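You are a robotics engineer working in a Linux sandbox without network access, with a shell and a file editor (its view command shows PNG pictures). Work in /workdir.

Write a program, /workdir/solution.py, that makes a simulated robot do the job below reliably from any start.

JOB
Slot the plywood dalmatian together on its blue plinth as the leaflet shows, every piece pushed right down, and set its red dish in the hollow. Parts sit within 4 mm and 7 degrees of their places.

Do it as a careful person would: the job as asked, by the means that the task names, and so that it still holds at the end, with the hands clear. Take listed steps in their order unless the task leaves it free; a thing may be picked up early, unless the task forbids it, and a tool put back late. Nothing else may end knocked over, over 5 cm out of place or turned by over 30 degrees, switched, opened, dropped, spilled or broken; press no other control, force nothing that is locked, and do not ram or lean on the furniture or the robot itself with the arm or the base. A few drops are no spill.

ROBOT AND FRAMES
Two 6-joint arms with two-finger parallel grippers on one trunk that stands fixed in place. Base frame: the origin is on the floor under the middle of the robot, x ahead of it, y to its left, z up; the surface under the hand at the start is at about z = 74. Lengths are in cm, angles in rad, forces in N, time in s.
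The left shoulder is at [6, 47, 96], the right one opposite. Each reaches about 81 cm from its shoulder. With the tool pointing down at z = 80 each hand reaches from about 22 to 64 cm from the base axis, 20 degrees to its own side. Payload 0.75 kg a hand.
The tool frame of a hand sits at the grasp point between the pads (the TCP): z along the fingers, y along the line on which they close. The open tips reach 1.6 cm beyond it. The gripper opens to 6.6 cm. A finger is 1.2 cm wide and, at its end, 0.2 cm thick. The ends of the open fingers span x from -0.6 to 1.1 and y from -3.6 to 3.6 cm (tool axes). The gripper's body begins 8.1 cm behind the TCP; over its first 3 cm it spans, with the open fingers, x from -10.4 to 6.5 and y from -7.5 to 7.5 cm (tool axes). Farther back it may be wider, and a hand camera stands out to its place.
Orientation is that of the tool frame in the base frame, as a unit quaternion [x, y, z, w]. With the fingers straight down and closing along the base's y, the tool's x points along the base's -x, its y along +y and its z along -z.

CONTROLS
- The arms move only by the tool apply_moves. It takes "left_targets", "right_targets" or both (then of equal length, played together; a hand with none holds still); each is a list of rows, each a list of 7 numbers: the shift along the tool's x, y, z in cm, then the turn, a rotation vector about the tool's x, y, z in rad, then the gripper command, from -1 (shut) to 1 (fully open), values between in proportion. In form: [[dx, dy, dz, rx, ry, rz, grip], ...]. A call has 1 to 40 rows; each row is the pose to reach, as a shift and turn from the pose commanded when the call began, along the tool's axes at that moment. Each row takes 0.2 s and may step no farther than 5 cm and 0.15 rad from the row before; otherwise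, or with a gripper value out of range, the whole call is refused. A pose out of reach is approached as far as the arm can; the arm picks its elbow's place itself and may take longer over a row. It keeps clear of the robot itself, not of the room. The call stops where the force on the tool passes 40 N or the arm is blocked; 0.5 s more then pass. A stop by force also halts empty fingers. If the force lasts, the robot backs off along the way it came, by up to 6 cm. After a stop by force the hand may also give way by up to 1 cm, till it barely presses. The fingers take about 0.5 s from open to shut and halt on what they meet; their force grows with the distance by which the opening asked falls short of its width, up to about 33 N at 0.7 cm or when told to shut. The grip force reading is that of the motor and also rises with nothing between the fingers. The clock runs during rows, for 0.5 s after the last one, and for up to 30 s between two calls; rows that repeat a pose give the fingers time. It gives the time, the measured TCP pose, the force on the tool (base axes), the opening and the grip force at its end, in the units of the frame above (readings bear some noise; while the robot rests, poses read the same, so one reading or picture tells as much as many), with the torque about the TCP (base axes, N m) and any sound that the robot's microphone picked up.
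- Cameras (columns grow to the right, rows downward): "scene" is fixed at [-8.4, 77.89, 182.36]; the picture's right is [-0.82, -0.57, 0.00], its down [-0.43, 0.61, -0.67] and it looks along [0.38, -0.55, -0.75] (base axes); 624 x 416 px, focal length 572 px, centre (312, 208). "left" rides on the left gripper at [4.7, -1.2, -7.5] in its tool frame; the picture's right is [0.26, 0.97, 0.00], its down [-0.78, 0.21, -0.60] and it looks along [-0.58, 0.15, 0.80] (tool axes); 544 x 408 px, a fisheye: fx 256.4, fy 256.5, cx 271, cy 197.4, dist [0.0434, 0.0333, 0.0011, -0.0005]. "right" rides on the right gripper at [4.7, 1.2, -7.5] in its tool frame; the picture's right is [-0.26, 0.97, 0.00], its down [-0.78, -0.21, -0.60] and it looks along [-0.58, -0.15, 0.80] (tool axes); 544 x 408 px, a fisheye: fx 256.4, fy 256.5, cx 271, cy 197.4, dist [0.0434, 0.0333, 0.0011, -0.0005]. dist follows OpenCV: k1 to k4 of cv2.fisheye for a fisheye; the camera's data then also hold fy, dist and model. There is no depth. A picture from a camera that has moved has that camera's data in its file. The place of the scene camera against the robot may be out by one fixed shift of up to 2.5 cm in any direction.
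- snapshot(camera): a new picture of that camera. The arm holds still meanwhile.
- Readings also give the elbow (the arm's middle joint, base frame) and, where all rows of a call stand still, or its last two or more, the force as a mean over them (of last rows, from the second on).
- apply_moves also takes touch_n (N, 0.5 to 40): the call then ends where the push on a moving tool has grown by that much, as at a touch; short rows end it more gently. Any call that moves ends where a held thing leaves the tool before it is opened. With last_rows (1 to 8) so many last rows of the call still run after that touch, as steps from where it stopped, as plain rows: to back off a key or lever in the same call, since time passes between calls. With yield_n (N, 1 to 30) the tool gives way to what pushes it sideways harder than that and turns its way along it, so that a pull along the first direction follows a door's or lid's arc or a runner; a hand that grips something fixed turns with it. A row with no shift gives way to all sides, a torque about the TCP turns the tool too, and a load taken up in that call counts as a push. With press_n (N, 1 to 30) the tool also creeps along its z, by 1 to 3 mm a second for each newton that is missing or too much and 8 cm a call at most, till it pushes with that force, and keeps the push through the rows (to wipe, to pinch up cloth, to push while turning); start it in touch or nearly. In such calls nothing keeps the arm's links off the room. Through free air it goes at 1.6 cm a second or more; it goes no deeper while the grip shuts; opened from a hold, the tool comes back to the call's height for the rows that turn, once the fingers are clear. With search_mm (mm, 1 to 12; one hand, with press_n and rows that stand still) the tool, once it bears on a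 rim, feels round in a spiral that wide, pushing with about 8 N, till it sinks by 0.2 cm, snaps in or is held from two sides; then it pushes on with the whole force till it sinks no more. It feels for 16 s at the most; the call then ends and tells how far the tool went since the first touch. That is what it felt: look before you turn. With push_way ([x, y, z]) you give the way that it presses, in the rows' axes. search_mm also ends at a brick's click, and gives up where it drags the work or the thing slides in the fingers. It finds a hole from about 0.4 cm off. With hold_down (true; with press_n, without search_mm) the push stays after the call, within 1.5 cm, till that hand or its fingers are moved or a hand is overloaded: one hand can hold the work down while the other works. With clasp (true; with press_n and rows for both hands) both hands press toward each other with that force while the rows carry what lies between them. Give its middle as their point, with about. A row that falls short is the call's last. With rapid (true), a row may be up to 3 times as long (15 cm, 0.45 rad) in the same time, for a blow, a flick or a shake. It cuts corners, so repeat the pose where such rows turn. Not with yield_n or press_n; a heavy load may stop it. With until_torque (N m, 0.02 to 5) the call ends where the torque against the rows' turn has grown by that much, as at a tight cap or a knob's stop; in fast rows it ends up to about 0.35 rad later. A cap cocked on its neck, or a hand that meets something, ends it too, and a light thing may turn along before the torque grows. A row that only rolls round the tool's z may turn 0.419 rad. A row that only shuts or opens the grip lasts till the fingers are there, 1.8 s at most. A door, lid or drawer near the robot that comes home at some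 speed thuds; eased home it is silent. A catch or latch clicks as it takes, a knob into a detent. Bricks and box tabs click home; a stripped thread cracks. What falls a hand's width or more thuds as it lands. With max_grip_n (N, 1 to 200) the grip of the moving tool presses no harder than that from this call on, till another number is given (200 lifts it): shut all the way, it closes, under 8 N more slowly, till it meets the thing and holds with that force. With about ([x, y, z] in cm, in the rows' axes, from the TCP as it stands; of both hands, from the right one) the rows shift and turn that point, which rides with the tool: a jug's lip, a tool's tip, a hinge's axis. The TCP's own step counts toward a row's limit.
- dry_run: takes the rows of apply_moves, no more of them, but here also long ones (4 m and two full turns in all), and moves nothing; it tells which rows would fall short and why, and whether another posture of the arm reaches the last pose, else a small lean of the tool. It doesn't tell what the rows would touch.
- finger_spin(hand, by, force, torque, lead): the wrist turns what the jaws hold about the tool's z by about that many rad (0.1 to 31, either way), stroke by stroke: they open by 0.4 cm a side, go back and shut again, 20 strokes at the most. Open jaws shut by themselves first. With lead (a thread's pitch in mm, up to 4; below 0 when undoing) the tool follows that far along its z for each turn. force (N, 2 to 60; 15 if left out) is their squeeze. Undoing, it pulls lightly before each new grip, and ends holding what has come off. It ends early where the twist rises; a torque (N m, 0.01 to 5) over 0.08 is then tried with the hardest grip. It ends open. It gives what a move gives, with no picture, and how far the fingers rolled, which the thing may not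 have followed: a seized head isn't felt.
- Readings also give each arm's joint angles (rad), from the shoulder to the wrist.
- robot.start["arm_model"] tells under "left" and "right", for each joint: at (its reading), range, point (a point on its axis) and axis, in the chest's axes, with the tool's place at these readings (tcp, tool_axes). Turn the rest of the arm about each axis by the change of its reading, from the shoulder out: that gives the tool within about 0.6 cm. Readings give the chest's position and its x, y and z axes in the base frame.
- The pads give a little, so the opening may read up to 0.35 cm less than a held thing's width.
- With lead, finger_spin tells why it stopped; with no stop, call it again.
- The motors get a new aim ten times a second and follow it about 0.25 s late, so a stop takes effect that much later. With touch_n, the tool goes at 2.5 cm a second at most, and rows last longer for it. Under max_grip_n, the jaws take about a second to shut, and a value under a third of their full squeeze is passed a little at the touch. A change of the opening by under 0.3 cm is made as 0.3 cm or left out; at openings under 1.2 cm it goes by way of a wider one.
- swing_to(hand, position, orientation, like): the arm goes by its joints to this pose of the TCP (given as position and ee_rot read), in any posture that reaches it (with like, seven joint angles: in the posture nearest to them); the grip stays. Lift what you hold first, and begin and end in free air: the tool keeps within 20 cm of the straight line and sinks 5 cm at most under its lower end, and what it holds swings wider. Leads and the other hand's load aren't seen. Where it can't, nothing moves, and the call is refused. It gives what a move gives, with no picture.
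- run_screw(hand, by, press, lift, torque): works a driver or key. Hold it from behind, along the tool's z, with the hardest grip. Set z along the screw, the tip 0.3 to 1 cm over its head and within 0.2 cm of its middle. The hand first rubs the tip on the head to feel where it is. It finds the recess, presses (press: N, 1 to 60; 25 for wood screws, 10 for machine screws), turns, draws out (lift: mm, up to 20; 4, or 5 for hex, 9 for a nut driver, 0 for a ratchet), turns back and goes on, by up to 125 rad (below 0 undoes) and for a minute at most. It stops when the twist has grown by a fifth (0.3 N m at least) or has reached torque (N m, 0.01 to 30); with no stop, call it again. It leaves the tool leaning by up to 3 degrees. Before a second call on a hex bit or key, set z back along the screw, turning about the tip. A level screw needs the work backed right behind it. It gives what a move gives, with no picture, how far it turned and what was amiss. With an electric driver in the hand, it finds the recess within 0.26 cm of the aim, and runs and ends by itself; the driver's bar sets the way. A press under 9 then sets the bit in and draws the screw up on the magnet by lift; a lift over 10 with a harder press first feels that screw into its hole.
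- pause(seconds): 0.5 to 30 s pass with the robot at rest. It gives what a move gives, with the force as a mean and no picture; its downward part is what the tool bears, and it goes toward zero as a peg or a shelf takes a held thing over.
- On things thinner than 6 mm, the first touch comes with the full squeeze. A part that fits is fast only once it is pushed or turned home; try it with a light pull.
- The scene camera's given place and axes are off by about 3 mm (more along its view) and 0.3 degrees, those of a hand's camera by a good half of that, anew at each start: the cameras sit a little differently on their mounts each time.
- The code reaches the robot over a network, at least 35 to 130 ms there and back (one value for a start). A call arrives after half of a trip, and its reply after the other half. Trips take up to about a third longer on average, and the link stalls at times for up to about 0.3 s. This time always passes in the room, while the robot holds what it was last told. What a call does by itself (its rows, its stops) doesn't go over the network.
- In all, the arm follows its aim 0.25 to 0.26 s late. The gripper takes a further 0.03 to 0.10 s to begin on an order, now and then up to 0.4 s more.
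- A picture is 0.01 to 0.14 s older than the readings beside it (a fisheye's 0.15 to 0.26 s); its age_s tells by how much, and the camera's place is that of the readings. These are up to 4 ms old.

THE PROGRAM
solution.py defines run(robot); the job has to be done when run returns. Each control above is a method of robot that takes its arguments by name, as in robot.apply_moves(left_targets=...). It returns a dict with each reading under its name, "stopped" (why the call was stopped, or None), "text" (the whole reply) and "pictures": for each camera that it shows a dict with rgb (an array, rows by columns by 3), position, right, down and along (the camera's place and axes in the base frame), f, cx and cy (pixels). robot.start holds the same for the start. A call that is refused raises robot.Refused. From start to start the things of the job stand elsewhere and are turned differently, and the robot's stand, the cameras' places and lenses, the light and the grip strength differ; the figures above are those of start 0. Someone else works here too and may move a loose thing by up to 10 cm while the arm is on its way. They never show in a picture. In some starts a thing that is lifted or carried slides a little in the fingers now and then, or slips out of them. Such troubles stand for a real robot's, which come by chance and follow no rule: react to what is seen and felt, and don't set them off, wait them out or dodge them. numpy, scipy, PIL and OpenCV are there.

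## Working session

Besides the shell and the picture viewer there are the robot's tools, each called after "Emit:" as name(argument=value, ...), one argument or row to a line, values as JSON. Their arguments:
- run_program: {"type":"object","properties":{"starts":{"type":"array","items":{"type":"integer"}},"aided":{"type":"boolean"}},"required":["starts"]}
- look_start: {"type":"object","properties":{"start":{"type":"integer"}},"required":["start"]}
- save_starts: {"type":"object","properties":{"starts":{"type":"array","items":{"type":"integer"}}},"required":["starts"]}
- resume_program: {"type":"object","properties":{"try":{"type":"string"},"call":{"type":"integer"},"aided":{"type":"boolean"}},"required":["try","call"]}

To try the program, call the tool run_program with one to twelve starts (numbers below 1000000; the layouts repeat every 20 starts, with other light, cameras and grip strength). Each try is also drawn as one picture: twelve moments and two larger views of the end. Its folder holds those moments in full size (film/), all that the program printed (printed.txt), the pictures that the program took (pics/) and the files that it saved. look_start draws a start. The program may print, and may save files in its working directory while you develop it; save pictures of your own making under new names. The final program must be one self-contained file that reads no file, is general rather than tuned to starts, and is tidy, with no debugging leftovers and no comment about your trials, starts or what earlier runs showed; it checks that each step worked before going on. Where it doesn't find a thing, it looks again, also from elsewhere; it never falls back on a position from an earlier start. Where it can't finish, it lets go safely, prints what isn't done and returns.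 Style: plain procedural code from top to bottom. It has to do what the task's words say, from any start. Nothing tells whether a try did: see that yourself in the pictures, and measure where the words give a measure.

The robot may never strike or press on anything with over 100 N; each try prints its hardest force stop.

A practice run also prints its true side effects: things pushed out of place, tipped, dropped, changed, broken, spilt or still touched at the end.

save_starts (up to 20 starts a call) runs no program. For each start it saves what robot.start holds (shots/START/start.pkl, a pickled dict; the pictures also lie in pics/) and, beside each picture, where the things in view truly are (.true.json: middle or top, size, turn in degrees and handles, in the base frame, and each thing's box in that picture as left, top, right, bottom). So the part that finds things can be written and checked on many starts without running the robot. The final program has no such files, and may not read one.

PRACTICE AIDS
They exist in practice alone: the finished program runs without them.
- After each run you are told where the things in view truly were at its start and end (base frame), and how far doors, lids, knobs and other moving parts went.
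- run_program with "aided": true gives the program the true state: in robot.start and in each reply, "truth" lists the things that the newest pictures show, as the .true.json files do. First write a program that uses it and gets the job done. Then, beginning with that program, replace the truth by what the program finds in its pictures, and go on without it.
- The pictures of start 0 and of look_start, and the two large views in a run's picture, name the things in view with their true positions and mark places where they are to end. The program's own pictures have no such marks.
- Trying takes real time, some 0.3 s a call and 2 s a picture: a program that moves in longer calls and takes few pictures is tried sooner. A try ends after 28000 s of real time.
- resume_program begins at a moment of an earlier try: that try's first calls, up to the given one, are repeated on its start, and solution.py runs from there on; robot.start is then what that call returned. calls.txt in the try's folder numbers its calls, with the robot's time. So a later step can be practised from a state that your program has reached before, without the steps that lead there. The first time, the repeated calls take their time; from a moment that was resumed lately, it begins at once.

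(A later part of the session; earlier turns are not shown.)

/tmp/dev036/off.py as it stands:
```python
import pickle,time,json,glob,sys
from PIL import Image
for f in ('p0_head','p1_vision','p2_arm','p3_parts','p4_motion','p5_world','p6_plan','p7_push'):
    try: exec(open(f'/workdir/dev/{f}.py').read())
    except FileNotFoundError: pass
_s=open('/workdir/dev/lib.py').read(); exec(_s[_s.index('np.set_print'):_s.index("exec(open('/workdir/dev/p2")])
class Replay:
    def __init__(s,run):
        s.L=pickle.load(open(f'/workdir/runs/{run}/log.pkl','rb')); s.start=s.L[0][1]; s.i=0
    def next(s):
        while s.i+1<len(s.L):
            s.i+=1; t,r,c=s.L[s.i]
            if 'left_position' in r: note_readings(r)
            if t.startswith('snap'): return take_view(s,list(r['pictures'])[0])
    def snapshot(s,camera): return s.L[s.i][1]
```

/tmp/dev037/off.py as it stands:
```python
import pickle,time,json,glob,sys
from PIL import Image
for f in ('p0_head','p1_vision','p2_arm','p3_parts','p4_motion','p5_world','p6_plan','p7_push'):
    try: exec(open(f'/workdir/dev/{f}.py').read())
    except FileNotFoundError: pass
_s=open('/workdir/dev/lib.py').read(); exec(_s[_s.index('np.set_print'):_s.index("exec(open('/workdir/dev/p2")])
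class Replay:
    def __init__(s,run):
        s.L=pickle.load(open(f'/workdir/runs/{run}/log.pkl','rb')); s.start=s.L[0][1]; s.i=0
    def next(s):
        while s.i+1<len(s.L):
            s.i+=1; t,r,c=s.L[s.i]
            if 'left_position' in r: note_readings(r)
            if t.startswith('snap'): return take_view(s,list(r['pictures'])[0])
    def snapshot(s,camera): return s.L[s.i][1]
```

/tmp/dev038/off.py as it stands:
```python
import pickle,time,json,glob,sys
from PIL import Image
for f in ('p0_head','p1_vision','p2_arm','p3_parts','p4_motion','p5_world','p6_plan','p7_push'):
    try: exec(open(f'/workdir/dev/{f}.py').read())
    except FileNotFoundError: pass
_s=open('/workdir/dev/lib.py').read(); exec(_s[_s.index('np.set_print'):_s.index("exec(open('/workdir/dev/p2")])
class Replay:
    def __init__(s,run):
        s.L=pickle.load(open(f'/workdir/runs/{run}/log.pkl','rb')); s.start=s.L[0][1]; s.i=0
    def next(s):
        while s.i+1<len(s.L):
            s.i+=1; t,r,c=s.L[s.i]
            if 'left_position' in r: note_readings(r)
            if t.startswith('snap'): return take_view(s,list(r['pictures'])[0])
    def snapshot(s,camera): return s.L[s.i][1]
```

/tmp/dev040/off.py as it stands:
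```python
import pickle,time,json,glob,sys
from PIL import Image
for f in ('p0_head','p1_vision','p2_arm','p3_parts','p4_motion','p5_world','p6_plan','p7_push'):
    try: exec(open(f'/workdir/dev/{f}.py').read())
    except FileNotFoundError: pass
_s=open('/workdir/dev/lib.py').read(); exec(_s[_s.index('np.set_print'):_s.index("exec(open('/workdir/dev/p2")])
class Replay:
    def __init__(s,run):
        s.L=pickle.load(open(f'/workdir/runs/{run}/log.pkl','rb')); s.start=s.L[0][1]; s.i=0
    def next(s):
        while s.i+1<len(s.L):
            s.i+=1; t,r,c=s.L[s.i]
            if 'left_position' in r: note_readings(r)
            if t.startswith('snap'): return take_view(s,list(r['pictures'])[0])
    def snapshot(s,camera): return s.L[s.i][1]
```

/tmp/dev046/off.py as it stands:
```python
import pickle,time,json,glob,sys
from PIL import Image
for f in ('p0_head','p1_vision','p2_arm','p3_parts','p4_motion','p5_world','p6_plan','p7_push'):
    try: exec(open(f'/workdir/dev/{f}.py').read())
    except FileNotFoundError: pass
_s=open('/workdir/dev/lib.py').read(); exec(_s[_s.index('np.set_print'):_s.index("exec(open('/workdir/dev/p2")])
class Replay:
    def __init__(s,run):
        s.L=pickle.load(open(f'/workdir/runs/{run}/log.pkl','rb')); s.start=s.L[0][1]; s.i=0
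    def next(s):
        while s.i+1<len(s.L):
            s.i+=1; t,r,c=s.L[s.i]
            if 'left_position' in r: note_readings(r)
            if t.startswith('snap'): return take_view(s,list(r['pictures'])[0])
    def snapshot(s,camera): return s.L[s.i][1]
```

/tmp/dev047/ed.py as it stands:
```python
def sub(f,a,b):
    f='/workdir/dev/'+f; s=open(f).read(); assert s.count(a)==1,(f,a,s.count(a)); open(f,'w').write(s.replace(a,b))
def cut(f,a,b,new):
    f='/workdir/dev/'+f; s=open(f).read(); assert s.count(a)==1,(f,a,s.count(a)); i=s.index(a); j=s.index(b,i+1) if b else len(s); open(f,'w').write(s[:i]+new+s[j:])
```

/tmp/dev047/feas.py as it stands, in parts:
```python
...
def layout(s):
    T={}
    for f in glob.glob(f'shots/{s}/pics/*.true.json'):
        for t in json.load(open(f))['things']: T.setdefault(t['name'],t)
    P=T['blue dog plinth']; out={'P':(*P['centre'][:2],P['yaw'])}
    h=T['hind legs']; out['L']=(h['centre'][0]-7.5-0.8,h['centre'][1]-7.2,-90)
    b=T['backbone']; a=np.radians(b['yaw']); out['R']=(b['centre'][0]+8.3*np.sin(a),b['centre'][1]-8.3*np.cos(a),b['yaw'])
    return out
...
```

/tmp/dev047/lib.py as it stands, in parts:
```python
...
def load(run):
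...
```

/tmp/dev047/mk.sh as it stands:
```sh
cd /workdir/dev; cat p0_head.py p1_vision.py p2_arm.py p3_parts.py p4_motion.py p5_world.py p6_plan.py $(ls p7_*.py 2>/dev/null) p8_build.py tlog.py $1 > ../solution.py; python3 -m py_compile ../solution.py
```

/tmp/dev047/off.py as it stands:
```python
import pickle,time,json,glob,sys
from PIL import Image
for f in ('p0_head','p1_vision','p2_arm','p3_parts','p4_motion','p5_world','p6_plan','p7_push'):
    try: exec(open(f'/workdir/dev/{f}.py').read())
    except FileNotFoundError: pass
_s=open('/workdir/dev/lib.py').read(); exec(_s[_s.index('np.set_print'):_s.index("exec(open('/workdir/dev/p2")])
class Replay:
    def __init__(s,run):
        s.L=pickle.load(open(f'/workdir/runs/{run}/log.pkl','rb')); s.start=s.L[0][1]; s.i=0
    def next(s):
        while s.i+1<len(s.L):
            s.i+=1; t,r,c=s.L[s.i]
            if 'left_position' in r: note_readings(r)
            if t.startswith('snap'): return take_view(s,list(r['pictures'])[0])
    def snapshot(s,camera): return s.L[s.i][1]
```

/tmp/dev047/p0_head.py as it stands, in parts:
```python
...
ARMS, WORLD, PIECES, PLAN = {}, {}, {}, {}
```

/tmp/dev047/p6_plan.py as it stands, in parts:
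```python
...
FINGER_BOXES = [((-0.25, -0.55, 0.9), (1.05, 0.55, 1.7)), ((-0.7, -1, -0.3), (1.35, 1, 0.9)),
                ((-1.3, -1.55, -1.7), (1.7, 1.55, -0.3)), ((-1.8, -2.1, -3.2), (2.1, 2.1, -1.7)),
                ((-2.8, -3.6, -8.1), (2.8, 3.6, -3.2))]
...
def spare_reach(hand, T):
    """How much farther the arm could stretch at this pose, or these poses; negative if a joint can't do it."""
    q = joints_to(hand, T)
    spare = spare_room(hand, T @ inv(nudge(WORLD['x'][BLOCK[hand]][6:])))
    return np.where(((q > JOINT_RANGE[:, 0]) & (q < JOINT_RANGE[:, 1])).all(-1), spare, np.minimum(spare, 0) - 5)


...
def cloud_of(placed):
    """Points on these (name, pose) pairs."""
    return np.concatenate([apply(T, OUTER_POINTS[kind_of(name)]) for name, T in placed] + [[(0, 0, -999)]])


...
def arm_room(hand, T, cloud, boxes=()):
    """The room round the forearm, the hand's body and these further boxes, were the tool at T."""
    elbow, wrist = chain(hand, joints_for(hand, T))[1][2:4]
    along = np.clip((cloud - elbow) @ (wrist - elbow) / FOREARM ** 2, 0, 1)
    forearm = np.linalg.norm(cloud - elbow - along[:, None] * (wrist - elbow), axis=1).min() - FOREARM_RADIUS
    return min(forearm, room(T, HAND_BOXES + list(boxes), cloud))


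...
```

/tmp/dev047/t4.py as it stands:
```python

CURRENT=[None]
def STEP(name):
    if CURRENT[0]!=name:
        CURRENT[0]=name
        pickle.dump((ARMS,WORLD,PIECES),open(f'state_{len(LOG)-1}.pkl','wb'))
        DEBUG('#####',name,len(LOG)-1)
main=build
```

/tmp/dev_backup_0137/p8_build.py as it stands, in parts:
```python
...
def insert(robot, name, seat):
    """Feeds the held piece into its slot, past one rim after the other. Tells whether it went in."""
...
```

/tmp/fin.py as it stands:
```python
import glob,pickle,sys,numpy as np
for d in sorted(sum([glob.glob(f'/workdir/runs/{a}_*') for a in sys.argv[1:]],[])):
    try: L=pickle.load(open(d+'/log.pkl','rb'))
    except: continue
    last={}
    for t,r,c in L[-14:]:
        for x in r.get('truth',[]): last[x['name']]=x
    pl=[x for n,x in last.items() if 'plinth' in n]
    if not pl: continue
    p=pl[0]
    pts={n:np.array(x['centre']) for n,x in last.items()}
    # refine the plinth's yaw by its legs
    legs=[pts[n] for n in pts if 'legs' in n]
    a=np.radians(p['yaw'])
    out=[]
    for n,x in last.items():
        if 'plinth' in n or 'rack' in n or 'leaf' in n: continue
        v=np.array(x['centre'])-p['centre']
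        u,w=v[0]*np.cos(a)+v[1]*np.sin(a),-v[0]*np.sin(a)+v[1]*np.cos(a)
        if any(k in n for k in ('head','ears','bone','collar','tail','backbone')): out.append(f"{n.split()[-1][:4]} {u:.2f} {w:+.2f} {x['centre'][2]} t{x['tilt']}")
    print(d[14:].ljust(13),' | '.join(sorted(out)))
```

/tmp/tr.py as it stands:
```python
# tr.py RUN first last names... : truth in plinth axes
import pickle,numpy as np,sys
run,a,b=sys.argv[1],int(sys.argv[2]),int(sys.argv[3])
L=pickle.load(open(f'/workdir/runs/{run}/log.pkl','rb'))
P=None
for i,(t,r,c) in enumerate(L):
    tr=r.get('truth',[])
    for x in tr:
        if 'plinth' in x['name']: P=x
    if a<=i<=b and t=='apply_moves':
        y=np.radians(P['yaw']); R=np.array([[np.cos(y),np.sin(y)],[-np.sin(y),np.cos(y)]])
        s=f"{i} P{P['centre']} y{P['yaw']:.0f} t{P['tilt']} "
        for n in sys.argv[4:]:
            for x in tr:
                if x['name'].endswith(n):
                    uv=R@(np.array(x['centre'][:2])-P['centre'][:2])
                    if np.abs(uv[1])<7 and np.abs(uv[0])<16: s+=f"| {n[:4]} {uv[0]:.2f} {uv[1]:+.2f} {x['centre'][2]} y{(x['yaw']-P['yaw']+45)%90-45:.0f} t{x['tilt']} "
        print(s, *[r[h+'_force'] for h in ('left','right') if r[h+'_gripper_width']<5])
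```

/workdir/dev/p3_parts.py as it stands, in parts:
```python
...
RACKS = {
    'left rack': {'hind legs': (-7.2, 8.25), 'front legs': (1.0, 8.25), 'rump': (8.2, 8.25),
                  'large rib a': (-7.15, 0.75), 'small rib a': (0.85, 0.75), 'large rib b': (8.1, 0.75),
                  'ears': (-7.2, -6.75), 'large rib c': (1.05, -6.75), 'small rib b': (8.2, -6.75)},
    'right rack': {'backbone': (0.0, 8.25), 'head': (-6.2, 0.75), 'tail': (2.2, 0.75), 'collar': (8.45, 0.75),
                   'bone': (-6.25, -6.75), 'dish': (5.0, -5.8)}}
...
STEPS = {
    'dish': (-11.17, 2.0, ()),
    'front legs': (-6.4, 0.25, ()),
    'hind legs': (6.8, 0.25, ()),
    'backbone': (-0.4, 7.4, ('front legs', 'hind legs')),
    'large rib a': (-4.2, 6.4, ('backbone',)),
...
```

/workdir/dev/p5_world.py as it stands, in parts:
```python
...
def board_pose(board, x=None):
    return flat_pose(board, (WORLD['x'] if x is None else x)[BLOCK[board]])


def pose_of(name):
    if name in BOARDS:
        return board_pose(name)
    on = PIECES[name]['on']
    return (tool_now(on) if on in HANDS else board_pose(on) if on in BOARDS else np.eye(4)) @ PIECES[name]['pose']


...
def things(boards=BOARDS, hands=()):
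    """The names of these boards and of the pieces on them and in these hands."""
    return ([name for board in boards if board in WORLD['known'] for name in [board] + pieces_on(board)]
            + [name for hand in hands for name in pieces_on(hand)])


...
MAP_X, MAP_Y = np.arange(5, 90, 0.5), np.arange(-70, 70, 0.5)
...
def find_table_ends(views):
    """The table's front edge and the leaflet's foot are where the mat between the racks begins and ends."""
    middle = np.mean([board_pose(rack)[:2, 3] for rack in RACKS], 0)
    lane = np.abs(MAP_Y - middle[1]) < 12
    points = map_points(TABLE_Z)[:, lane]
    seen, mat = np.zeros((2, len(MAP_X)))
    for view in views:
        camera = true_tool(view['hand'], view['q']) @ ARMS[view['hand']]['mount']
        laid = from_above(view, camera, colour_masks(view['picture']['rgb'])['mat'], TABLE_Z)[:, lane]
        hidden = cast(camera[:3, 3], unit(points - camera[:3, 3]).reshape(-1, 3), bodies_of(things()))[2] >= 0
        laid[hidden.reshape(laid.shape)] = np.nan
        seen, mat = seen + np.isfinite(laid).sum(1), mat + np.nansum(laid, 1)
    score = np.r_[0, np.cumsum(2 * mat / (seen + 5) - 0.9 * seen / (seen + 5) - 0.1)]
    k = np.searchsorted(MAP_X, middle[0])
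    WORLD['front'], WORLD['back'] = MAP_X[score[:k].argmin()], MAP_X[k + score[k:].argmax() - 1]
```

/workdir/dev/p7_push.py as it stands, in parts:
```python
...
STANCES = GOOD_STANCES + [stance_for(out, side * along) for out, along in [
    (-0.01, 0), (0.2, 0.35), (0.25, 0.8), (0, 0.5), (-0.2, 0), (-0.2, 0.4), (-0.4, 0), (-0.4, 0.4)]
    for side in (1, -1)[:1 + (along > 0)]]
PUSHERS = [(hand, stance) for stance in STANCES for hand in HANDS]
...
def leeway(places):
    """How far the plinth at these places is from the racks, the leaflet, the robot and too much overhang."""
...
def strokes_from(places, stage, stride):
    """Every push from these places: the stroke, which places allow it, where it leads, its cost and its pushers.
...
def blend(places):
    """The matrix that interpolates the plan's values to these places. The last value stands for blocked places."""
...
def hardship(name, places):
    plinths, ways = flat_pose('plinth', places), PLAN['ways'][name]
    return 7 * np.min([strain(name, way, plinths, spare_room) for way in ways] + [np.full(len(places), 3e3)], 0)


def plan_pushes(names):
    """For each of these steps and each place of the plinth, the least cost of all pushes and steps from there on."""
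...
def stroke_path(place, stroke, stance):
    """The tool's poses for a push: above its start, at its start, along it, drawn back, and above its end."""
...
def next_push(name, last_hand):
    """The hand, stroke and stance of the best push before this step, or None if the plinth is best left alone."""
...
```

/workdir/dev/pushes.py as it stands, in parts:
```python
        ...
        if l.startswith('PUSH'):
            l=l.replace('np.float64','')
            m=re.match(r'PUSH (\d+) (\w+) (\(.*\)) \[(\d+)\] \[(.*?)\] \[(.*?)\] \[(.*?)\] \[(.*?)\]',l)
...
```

```bash
cd /workdir; sed 's/np.float64//g' runs/051_start201/debug.txt | cut -c1-200 | sed -n 4,30p; python3 /tmp/tr.py 051_start201 17 36 plinth | cut -c1-120; grep -v shove runs/051_start182/debug.txt | sed 's/np.float64//g' | cut -c1-200 | sed -n 4,16p; grep -n -A60 "##### bone" runs/051_start208/debug.txt | cut -c1-170 | grep -v "held\|refit" | sed -n 1,60p
```

```text
##### dish 18
FIND plinth [ 38.14  11.9  272.16]
  SURPRISE plinth #25 220.53 [ 6.7  -2.81 -1.26  0.57  0.29  2.01]
FOUND #25 [ 30.6   12.58 270.09]
   shove [ 0.13 -0.12  0.03] [ 0.38 -0.45] [-3.0, 2.2, 2.3]
   shove [-0.07 -0.77  0.09] [ 0.14 -3.55] [0.4, 11.2, 10.0]
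   shove [-0.14 -0.23 -0.19] [-0.27 -4.49] [-1.5, 11.2, 7.5]
NOTE 32 stopped in row 4 (left hand): the force on the tool passed its limit at 40 N (the readings are from after the stop); the commanded pose is now the measured one ['stopped in row 4 (left hand): 
PUSH 35 left ((-15, -5.2, 180), (3.75)) [19] [ 30.57  12.56 270.2 ] [3.74 0.22 6.62] [1.53 0.14 1.83] [2.91]
   shove [ 0.11 -0.08  0.03] [ 0.3  -0.33] [-2.5, 2.6, 1.6]
   shove [-0.15 -0.85  0.1 ] [-0.16 -3.8 ] [-3.0, 12.1, 9.4]
   shove [-0.08 -0.19  0.03] [-0.4  -4.56] [-0.5, 6.9, 2.6]
   shove [-0.12 -0.11  0.01] [-0.76 -5.02] [-2.0, 6.7, 1.8]
PUSH 45 left ((-15, -2.6, 180), (2.25)) [3] [ 30.79  11.07 272.02] [2.25 0.04 2.09] [2.26 0.01 1.62] [1.49]
   shove [ 0.01 -0.16  0.04] [ 0.15 -0.56] [-2.8, 7.1, 2.0]
   shove [0.86 0.14 0.02] [ 1.51 -0.78] [-7.2, 9.0, 1.9]
   shove [ 0.69  0.4  -0.12] [ 2.37 -0.04] [-5.8, 4.5, 1.5]
   shove [ 0.39  0.31 -0.28] [2.77 0.64] [-7.9, 6.1, 2.5]
   shove [ 0.55  0.44 -0.4 ] [3.32 1.59] [-8.0, 5.0, 5.0]
   shove [ 0.47  0.4  -0.55] [3.76 2.46] [-8.6, 3.1, 5.4]
   shove [ 0.45  0.48 -0.64] [4.07 3.59] [-8.6, 4.2, 5.7]
   shove [ 0.28  0.48 -0.62] [4.05 4.87] [-9.9, 1.7, 7.9]
   shove [ 0.13  0.31 -0.6 ] [3.95 5.74] [-10.1, 2.8, 7.9]
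   shove [ 0.16  0.08 -0.56] [4.15 5.83] [-7.5, -0.2, 2.8]
   shove [-0.16  0.03 -0.55] [3.79 6.14] [-10.0, 1.5, 8.1]
   shove [-0.27 -0.09 -0.49] [3.37 6.19] [-10.5, 0.6, 4.8]
   shove [-0.15  0.06 -0.48] [3.   6.56] [-11.2, 1.2, 9.6]
17 P[38.1, 12.3, 75.4] y-87 t0 | plin 0.00 +0.00 75.4 y0 t0 
19 P[38.1, 12.3, 75.4] y-87 t0 | plin 0.00 +0.00 75.4 y0 t0 
20 P[38.1, 12.3, 75.4] y-87 t0 | plin 0.00 +0.00 75.4 y0 t0  [0.8, -0.7, 1.9]
21 P[32.2, 12.7, 75.4] y-89 t0 | plin 0.00 +0.00 75.4 y0 t0  [0.8, -0.5, 2.4]
23 P[30.4, 12.9, 75.4] y-89 t0 | plin 0.00 +0.00 75.4 y0 t0  [4.6, -4.9, 1.2]
24 P[30.4, 12.9, 75.4] y-89 t0 | plin 0.00 +0.00 75.4 y0 t0  [4.3, -4.7, 1.4]
26 P[30.4, 12.9, 75.4] y-89 t0 | plin 0.00 +0.00 75.4 y0 t0  [0.3, -1.4, 1.8]
28 P[30.4, 12.9, 75.4] y-89 t0 | plin 0.00 +0.00 75.4 y0 t0  [0.1, -0.6, 2.0]
29 P[30.4, 12.9, 75.4] y-89 t0 | plin 0.00 +0.00 75.4 y0 t0  [-3.0, 2.2, 2.3]
30 P[30.4, 12.9, 75.4] y-89 t0 | plin 0.00 +0.00 75.4 y0 t0  [0.4, 11.2, 10.0]
31 P[30.6, 11.7, 75.4] y-88 t0 | plin 0.00 +0.00 75.4 y0 t0  [-1.5, 11.2, 7.5]
32 P[30.7, 11.3, 75.4] y-87 t0 | plin 0.00 +0.00 75.4 y0 t0  [-0.6, 1.7, 1.7]
33 P[30.7, 11.3, 75.4] y-87 t0 | plin 0.00 +0.00 75.4 y0 t0  [1.0, -1.0, -3.1]
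34 P[30.7, 11.3, 75.4] y-87 t0 | plin 0.00 +0.00 75.4 y0 t0  [0.1, -0.5, -3.4]
36 P[30.7, 11.3, 75.4] y-87 t0 | plin 0.00 +0.00 75.4 y0 t0  [1.5, 0.5, 2.5]
##### dish 18
FIND plinth [ 47.06   0.55 273.91]
FOUND #36 [ 47.42   0.49 272.12]
PUSH 36 left ((-13.3, 6.5, 90), (9.0)) [27] [ 49.87   0.44 261.91] [ 2.9  -8.34 38.39] [ 0.3  -2.43 10.21] [3.84]
PUSH 54 left ((-10, 6.5, 90), (6.75)) [24] [ 47.37   0.56 272.17] [ 1.44 -6.54 24.81] [ 1.36 -6.8  24.25] [1.2]
PUSH 75 right ((13.3, -6.5, -90), (6.75)) [0] [ 40.61  -1.   296.42] [-1.66  6.47 28.79] [-2.01  7.08 28.52] [1.99]
PUSH 101 left ((-10, 6.5, 90), (11.25)) [3] [ 45.97   3.83 325.08] [  3.89 -10.3   41.35] [  3.36 -10.54  41.18] [2.27]
PUSH 118 right ((4.5, -6.5, -90), (6.75)) [3] [ 42.51  -6.56 366.26] [-0.78  6.69 13.35] [-2.03  5.91 21.16] [-1.26]
PUSH 127 right ((-15, -5.2, 180), (0.75)) [0] [ 39.62  -0.99 387.6 ] [0.75 0.01 1.32] [0.8  0.04 1.57] [-0.75]
===== dish (20, 24.0, array([ 0.02, -0.14,  2.05])) 311.60 128
rack #129 [490/564] 0.93 False
at grip [ 0.13  0.02  0.03 -0.43  0.44 -0.4 ]
opening 4.25
397:##### bone 467
398-===== bone (25, 22.3, array([2.29, 3.44, 0.  ])) 1046.90 468
399-rack #469 [119/127] 0.89 False
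400-at grip [-0.14 -0.01 -0.07 -0.03 -0.43 -0.15]
401-opening 0.32
404-  dog #475 [1407/1502] [[0.08 0.01 0.1 ]] [[-0.   -0.29  3.08]] [0.9]
406-  dog #477 [1407/1499] [[0.11 0.04 0.11]] [[-0.14 -0.05  1.5 ]] [0.92]
407-settled 1.50 [[-0.11 -0.    1.47]] 479
408-down 0.95 [[-0.04  0.01  0.89]] [-1.0, 0.0, 1.3]
410-  dog #480 [1406/1489] [[0.12 0.06 0.1 ]] [[0.1  0.06 0.95]] [0.98]
411-settled 0.95 [[-0.02 -0.    0.95]] 481
412-down 0.50 [[-0.02  0.01  0.49]] [1.0, -0.5, 1.9]
413-down 0.05 [[-0.09  0.04  0.08]] [0.1, -0.5, 1.8]
414-press [[ 0.18 -0.04  0.15]] [-3.6, -4.9, -1.0]
416-  dog #484 [1424/1500] [[0.25 0.02 0.1 ]] [[0.24 0.08 0.1 ]] [0.98]
417-relaxed [[0.   0.02 0.28]] [-3.3, -3.3, -0.7]
418-##### head 487
419-placed #489 [1118/1263] 0.76 [ 0.2   0.03 -0.02  0.32 -0.79 -2.04]
420-STRAIGHTEN head [ 0.2   0.03 -0.02  0.32 -0.79 -2.04] 0.71 False [1.21 5.39 0.  ]
421-at grip [ 0.02 -0.04 -0.   -0.04  0.48 -0.22]
422-press [[ 0.06 -0.1   0.09]] [2.2, 4.7, 0.4]
424-  dog #496 [271/294] [[ 0.14 -0.04 -0.  ]] [[ 0.04 -0.09  0.08]] [0.97]
425-upright [[-0.01  0.03  0.07]] 0.01
427-  dog #499 [260/290] [[ 0.12  0.   -0.  ]] [[ 0.03 -0.    0.09]] [0.96]
428-upright [[ 0.03 -0.    0.09]] 0.01
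429-placed #503 [1158/1287] 0.95 [ 0.05  0.06 -0.02  0.15 -0.62 -0.48]
430:##### bone 503
431-placed #505 [1183/1303] 0.78 [-0.1   0.   -0.09 -0.73 -3.07  0.32]
432-##### ears 505
433-===== ears (25, 23.4, array([1.79, 3.79, 0.  ])) 1122.70 506
434-rack #509 [190/197] 0.94 False
435-at grip [ 0.09  0.01 -0.07  0.14 -0.17  0.45]
436-opening 0.32
439-  dog #515 [1780/1865] [[0.01 0.03 0.02]] [[ 0.31 -0.2   4.27]] [0.94]
441-  dog #517 [1802/1892] [[0.02 0.02 0.02]] [[ 0.2  -0.01  2.86]] [0.93]
442-settled 3.08 [[-0.01  0.07  2.86]] 521
443-down 2.48 [[-0.07  0.02  2.67]] [0.9, -8.5, 0.3]
444-down 1.88 [[-0.06 -0.12  2.31]] [1.1, -7.0, 1.2]
446-down 1.41 [[ 0.07 -0.27  1.61]] [1.6, -7.5, 1.1]
448-  dog #525 [1813/1894] [[0.04 0.06 0.05]] [[ 0.08 -0.27  1.6 ]] [0.93]
449-settled 1.88 [[-0.06  0.08  1.64]] 530
450-down 1.29 [[-0.08  0.02  1.45]] [0.4, -0.6, 2.1]
451-down 0.69 [[-0.08 -0.12  1.04]] [0.7, -2.9, 5.1]
452-MISS 1.04
454-  AMISS head #533 0.93 [ 0.07  0.02 -0.14 -3.92 -1.89  0.2 ]
455-  dog #533 [1829/1922] [[0.08 0.49 0.02]] [[ 0.07 -0.02  1.8 ]] [0.93]
456-settled 1.93 [[-0.01 -0.02  2.01]] 535
457-down 1.32 [[-0.02 -0.04  1.56]] [0.7, -0.2, 2.5]
458-down 0.71 [[-0.    0.02  0.83]] [1.1, -1.2, 2.8]
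459-down 0.10 [[0.07 0.03 0.24]] [0.1, 2.5, 2.2]
460-press [[0.21 0.12 0.15]] [-1.1, 5.8, -0.6]
462-  AMISS head #539 0.83 [ 0.23  0.   -0.17 -3.38 -0.39 -0.22]
463-  dog #539 [1761/1855] [[ 0.32  0.48 -0.01]] [[0.32 0.37 0.12]] [0.83]
464-relaxed [[ 0.09  0.07 -0.04]] [-0.6, 8.2, -0.8]
465-##### head 545
468-  AMISS head #548 0.26 178.55
469-  AMISS bone #548 0.51 [-0.34  0.44 -0.14 -0.09 -0.84  3.03]
470-placed #548 [1063/1375] 0.26 [ 0.13  0.42 -0.23 -4.45  0.97 -0.4 ]
473-  AMISS head #550 0.24 71.28
474-placed #550 [659/747] 0.24 [ 0.37 -0.04 -0.09 -3.07  0.34 -0.69]
```

Emit:
resume_program(
  try="047_start182",
  call=37,
  aided=true,
)

```text
start 182: the program ran to its end; ended at 181 s after 18 calls; force stops 0; side effects: none; picture: runs/052_start182/film.png
truly, at the start (base frame, cm): blue dog plinth middle [49.5, 0.3, 75.4], turned -98.0 degrees; hind legs middle [56.8, 38.7, 80.7], turned -90.0 degrees; front legs middle [56.8, 30.5, 80.7], turned -90.0 degrees; rump middle [56.8, 23.3, 77.9], turned -90.0 degrees; large rib middle [49.3, 38.6, 78.2], turned -90.0 degrees; small rib middle [49.3, 30.7, 77.4], turned -90.0 degrees; large rib middle [49.3, 23.4, 78.2], turned -90.0 degrees; black ears middle [41.8, 38.7, 77.3], turned -90.0 degrees; large rib middle [41.8, 30.4, 78.2], turned -90.0 degrees; small rib middle [41.8, 23.3, 77.4], turned -90.0 degrees; backbone middle [57.7, -30.4, 78.4], turned -89.0 degrees; dog head middle [50.1, -24.3, 78.5], turned -89.0 degrees; dog tail middle [50.3, -32.7, 78.5], turned -89.0 degrees; red collar middle [50.4, -39.0, 77.7], turned -89.0 degrees; plywood bone middle [42.6, -24.5, 76.7], turned -89.0 degrees; toy dog dish middle [43.7, -35.7, 76.4], turned -89.0 degrees
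truly, at the end (base frame, cm): blue dog plinth middle [57.2, -1.7, 75.4], turned -98.0 degrees; hind legs middle [56.8, 38.7, 80.7], turned -90.0 degrees; front legs middle [56.8, 30.5, 80.7], turned -90.0 degrees; rump middle [56.8, 23.3, 77.9], turned -90.0 degrees; large rib middle [49.3, 38.6, 78.2], turned -90.0 degrees; small rib middle [49.3, 30.7, 77.4], turned -90.0 degrees; large rib middle [49.3, 23.4, 78.2], turned -90.0 degrees; black ears middle [41.8, 38.7, 77.3], turned -90.0 degrees; large rib middle [41.8, 30.4, 78.2], turned -90.0 degrees; small rib middle [41.8, 23.3, 77.4], turned -90.0 degrees; backbone middle [57.7, -30.4, 78.4], turned -89.0 degrees; dog head middle [50.1, -24.3, 78.5], turned -89.0 degrees; dog tail middle [50.3, -32.7, 78.5], turned -89.0 degrees; red collar middle [50.4, -39.0, 77.7], turned -89.0 degrees; plywood bone middle [42.6, -24.5, 76.7], turned -89.0 degrees; toy dog dish middle [43.7, -35.7, 76.4], turned -89.0 degrees
Not done: dish, front legs, hind legs, backbone, large rib a, large rib b, large rib c, small rib a, small rib b, collar, rump, tail, head, bone, ears
```

```bash
cd /workdir; grep -E "^PUSH|^FIND|^FOUND|survey|SURPRISE|NOTE|DONE|FAILED" runs/052_start182/debug.txt | sed 's/np.float64//g; s/\([0-9]\.[0-9][0-9]\)[0-9]*/\1/g' | cut -c1-200; python3 /tmp/fin.py 052
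```

```text
survey [[ 57.66  -1.68 261.56]
FAILED dish right rack False
DONE ['dish', 'front legs', 'hind legs', 'backbone', 'large rib a', 'large rib b', 'large rib c', 'small rib a', 'small rib b', 'collar', 'rump', 'tail', 'head', 'bone', 'ears'] 180.90
052_start182  back 28.35 +4.49 78.4 t0 | bone 24.61 -11.28 76.7 t0 | coll 37.88 -1.54 77.7 t1 | ears -37.86 -20.87 77.3 t0 | head 23.37 -3.89 78.5 t0 | tail 31.66 -2.52 78.5 t0
```

```bash
cd /workdir; cat runs/052_start182/debug.txt; cat > /tmp/trap3.py <<'EOF'
exec(open('/workdir/dev/off.py').read())
a,w,p=pickle.load(open('/workdir/runs/052_start182/state_18.pkl','rb'))
ARMS.update(a); WORLD.update(w); PIECES.update(p)
print(WORLD['x'][:12]*100,WORLD['x'][12:24]*100,WORLD['front'],WORLD['back'])
t=time.time(); plan_pushes(list(STEPS)); print('plan',time.time()-t, PLAN['numbers'].max())
pl=WORLD['x'][None,24:27]; value=PLAN['before']['dish']
print(leeway(pl),blend(pl)@value,hardship('dish',pl),blend(pl)@PLAN['after']['dish'])
print({n:len(PLAN['ways'][n]) for n in STEPS})
o=[]
for stroke,k,after,cost,pushers in strokes_from(pl,'dish',0.75):
    if len(k): o.append((float((cost+blend(after)@value)[0]),stroke,[(PUSHERS[n][0],n//2) for n in range(len(PUSHERS)) if pushers[0]>>n&1]))
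racks = cloud_of([(other, pose_of(other)) for other in things(RACKS)])
for c,s,ps in sorted(o,key=lambda x:x[0])[:25]:
    print(round(c),np.round(s[0],1),s[1],[(h,k,round(float(spare_reach(h,np.array(stroke_path(pl[0],s,STANCES[k]))).min()),1),round(float(min(arm_room(h,T,racks,FINGER_BOXES) for T in stroke_path(pl[0],s,STANCES[k]))),1)) for h,k in ps][:5])
print(next_push('dish','right'))
EOF
python3 /tmp/trap3.py
```

```text
survey [[ 57.66  -1.68 261.56]
 [ 48.88  31.49 270.06]
 [ 49.93 -30.57 270.78]] 29.00 53.00
##### dish 17
===== dish None 164.90 18
FAILED dish right rack False
DONE ['dish', 'front legs', 'hind legs', 'backbone', 'large rib a', 'large rib b', 'large rib c', 'small rib a', 'small rib b', 'collar', 'rump', 'tail', 'head', 'bone', 'ears'] 180.90Traceback (most recent call last):
  File "/tmp/trap3.py", line 2, in <module>
    a,w,p=pickle.load(open('/workdir/runs/052_start182/state_18.pkl','rb'))
                      ~~~~^^^^^^^^^^^^^^^^^^^^^^^^^^^^^^^^^^^^^^^^^^^^^^^^
FileNotFoundError: [Errno 2] No such file or directory: '/workdir/runs/052_start182/state_18.pkl'
```

```bash
cd /workdir/dev; python3 - <<'EOF'
import sys; sys.path.insert(0,'/workdir/dev')
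from ed import *
sub('p5_world.py','''    k = np.searchsorted(MAP_X, middle[0])
    WORLD['front'], WORLD['back'] = MAP_X[score[:k].argmin()], MAP_X[k + score[k:].argmax() - 1]
''','''    farthest = cloud_of([('plinth', board_pose('plinth'))])[:, 0].max(initial=middle[0])
    near, far = np.searchsorted(MAP_X, [middle[0], farthest])
    WORLD['front'], WORLD['back'] = MAP_X[score[:near].argmin()], MAP_X[far + score[far:].argmax() - 1]
''')
EOF
sh mk.sh t4.py; cd /workdir; python3 - <<'EOF'
import glob,re,numpy as np,sys,collections
sys.path.insert(0,'/workdir/dev')
from feas import layout
E=[]
for f in sorted(glob.glob('runs/0[3-5]*/debug.txt')):
    t=open(f).read(); s=int(re.search(r'start(\d+)',f).group(1))
    m=re.search(r'survey \[\[.*?\]\n \[.*?\]\n \[.*?\]\] ([\d.]+) ([\d.]+)',t)
    if m: L=layout(s%20)['L'][0]; E.append((round(float(m.group(1))-L+19.8,1),round(float(m.group(2))-L-18.5,1)))
E=np.array(E); print(len(E),np.sort(E[:,0])[[0,1,2,len(E)//2,-3,-2,-1]],np.sort(E[:,1])[[0,1,2,len(E)//2,-3,-2,-1]])
EOF
```

```text
88 [-1.2 -0.7 -0.7  0.3  0.3  0.8  0.8] [-14.   -3.5  -3.5   1.    3.5   3.5   3.5]
```

Emit:
resume_program(
  try="047_start182",
  call=37,
  aided=true,
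)

```text
start 182: the program ran to its end; ended at 1360 s after 657 calls; force stops 0; side effects: none; picture: runs/053_start182/film.png
truly, at the start (base frame, cm): blue dog plinth middle [49.5, 0.3, 75.4], turned -98.0 degrees; hind legs middle [56.8, 38.7, 80.7], turned -90.0 degrees; front legs middle [56.8, 30.5, 80.7], turned -90.0 degrees; rump middle [56.8, 23.3, 77.9], turned -90.0 degrees; large rib middle [49.3, 38.6, 78.2], turned -90.0 degrees; small rib middle [49.3, 30.7, 77.4], turned -90.0 degrees; large rib middle [49.3, 23.4, 78.2], turned -90.0 degrees; black ears middle [41.8, 38.7, 77.3], turned -90.0 degrees; large rib middle [41.8, 30.4, 78.2], turned -90.0 degrees; small rib middle [41.8, 23.3, 77.4], turned -90.0 degrees; backbone middle [57.7, -30.4, 78.4], turned -89.0 degrees; dog head middle [50.1, -24.3, 78.5], turned -89.0 degrees; dog tail middle [50.3, -32.7, 78.5], turned -89.0 degrees; red collar middle [50.4, -39.0, 77.7], turned -89.0 degrees; plywood bone middle [42.6, -24.5, 76.7], turned -89.0 degrees; toy dog dish middle [43.7, -35.7, 76.4], turned -89.0 degrees
truly, at the end (base frame, cm): blue dog plinth middle [43.5, -9.9, 75.4], turned -2.0 degrees; hind legs middle [50.3, -10.0, 81.1], turned -92.0 degrees; front legs middle [37.2, -9.7, 81.1], turned -92.0 degrees; rump middle [52.5, -10.1, 85.3], turned -92.0 degrees; large rib middle [39.3, -9.7, 84.8], turned -91.0 degrees; small rib middle [45.9, -9.9, 85.2], turned -92.0 degrees; large rib middle [41.5, -9.8, 84.8], turned -91.0 degrees; black ears middle [34.4, -9.6, 94.2], turned -91.0 degrees; large rib middle [43.7, -9.9, 84.8], turned -91.0 degrees; small rib middle [48.1, -10.0, 85.2], turned 88.0 degrees; backbone middle [43.1, -9.9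, 86.0], turned -2.0 degrees; dog head middle [32.9, -9.5, 92.5], turned -2.0 degrees; dog tail middle [53.0, -10.1, 89.1], turned -2.0 degrees; red collar middle [34.8, -9.6, 89.1], turned -92.0 degrees; plywood bone middle [30.6, -9.5, 93.5], turned -91.0 degrees; toy dog dish middle [32.2, -12.8, 77.4], turned -70.0 degrees
The dog is built and its dish is set.
```

```bash
cd /workdir; grep -E "^PUSH|^FIND|^FOUND|survey|SURPRISE|NOTE|DONE|FAILED" runs/053_start182/debug.txt | sed 's/np.float64//g; s/\([0-9]\.[0-9][0-9]\)[0-9]*/\1/g' | cut -c1-200; sed -n 3p runs/053_start182/debug.txt; python3 /tmp/fin.py 053
```

```text
survey [[ 57.64  -1.7  261.51]
PUSH 29 left ((-15, -5.2, 180), (1.5)) [3] [ 57.71  -1.84 261.48] [1.5  0.03 2.65] [ 1.33 -0.07  2.53] [0.04]
PUSH 48 left (((-12.83), (-4.95), 45), (8.25)) [24] [ 57.38  -3.11 263.88] [-4.73 -6.71 19.66] [-4.77 -6.85 18.25] [1.04]
PUSH 70 left ((-10, 6.5, 90), (9.0)) [24] [ 51.06   2.45 282.25] [ 2.53 -8.51 33.08] [ 3.12 -9.14 32.55] [0.9]
PUSH 84 right ((10, -6.5, -90), (3.75)) [0] [ 42.77  -2.4  314.81] [-0.45  3.71 13.78] [-0.46  3.94 14.52] [4.23]
PUSH 108 left ((-13.3, 6.5, 90), (9.0)) [0] [ 45.24   0.67 329.42] [ 2.9  -8.34 38.39] [ 3.32 -8.35 37.49] [3.37]
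PUSH 127 right ((4.5, -6.5, -90), (8.25)) [3] [ 43.9   -8.03 366.79] [-1.17  8.14 16.31] [-1.26  7.86 20.43] [0.6]
NOTE 146 stopped in row 2 (right hand): it sank and bears again, or is held from two sides; the commanded pose is now the measured one ['stopped in row 2 (right hand): it sank and bears again, or is h
PUSH 533 left ((7, 6.5, 90), (9.75)) [4] [ 41.23  -0.38 388.03] [ -2.33  -9.37 -27.96] [ -1.77  -9.44 -29.37] [1.71]
DONE [] 1359.90
 [ 49.9  -30.58 270.73]] 29.00 67.00
053_start182  back -0.40 -0.01 86.0 t0 | bone -12.91 -0.05 93.5 t0 | coll -8.71 -0.00 89.1 t1 | ears -9.10 -0.02 94.2 t0 | head -10.61 +0.03 92.5 t0 | tail 9.50 +0.13 89.1 t0
```

```bash
cd /workdir/dev; cp -r /workdir/dev /tmp/dev053; python3 mkfinal.py /workdir/solution.py; wc -l /workdir/solution.py; python3 -m py_compile /workdir/solution.py; grep -n -i "debug\|open(\|truth\|pickle\|STEP(" /workdir/solution.py; sed -n 1,30p /workdir/solution.py; tail -30 /workdir/solution.py; cp /workdir/solution.py /tmp/final_v1.py
```

```text
unused globals set()
undefined set()
2311 lines
2311 /workdir/solution.py
"""Slots the plywood dalmatian together on its plinth and sets its dish in the hollow.

The hand cameras find the plinth, the racks and the pieces by fitting their outlines to the pictures, which also
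corrects the arms' readings. The plinth is slid to where both arms reach it. Then each piece is taken from its rack,
fed into its slot, pressed home and looked at. Lengths are in cm.
"""
import cv2
import numpy as np
from scipy import ndimage, sparse
from scipy.spatial.transform import Rotation as Rot

TABLE_Z = 74.0
EDGE_NOISE = 1.2
BLOOM = 0.45
HANDS = ('left', 'right')
ARMS, WORLD, PIECES, PLAN = {}, {}, {}, {}

# ---------------------------------------------------------------- geometry

def turn(axis, degrees):
    return Rot.from_euler(axis, degrees, degrees=True).as_matrix()


def pose(position=(0, 0, 0), rotation=np.eye(3)):
    T = np.eye(4)
    T[:3, :3], T[:3, 3] = rotation, position
    return T


def inv(T):


def review(robot):
    """Looks the dog over from both sides; if it doesn't show, each piece is in doubt. Tells whether all is well."""
    fits = [see_board(view, 'plinth') for hand in HANDS for view in look_round(robot, hand, VIEWPOINTS[1:3])]
    if not any(fits):
        for piece in PIECES.values():
            piece['amiss'] = True
    return not undone()


def run(robot):
    start_arms(robot.start)
    start_world()
    try:
        if survey(robot):
            assemble(robot)
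            for _ in range(3):
                if not all(piece['done'] for piece in PIECES.values()) or review(robot):
                    break
                assemble(robot)
        else:
            print('Not found:', ', '.join(board for board in BOARDS if board not in WORLD['known']))
    except robot.Refused as refusal:
        print('The robot refused a move:', refusal)
    for name in pieces_on('left') + pieces_on('right'):
        put_back(robot, name)
    for hand in HANDS:
        park(robot, hand)
    print('Not done: ' + ', '.join(undone()) if undone() else 'The dog is built and its dish is set.')
```

```bash
cd /workdir; ls -ld --time-style=full-iso runs/05* | cut -c30-; ls -l --time-style=full-iso dev/p5_world.py runs/053_start182/film.png; uptime
```

```text
 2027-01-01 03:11:44.452463637 +0000 runs/050_start182
 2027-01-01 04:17:47.624630797 +0000 runs/051_start182
 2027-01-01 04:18:08.932631696 +0000 runs/051_start191
 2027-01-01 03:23:02.524492237 +0000 runs/051_start200
 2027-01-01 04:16:45.992628197 +0000 runs/051_start201
 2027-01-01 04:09:47.796610559 +0000 runs/051_start203
 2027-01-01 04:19:26.944634986 +0000 runs/051_start204
 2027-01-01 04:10:58.888613557 +0000 runs/051_start205
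 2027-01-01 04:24:01.556646569 +0000 runs/051_start206
 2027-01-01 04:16:04.988626468 +0000 runs/051_start208
 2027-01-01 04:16:55.544628600 +0000 runs/051_start209
 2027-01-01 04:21:32.848640296 +0000 runs/051_start210
 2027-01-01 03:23:16.736492836 +0000 runs/051_start213
 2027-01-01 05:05:30.172751534 +0000 runs/052_start182
 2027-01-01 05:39:59.992838836 +0000 runs/053_start182
-rw-r--r-- 1 agent agent   15374 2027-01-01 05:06:51.154613996 +0000 dev/p5_world.py
-rw-r--r-- 1 agent agent 1370580 1970-01-01 00:00:00.000000000 +0000 runs/053_start182/film.png
 07:45:52 up 1 day,  8:50,  0 users,  load average: 0.01, 0.01, 0.00
```

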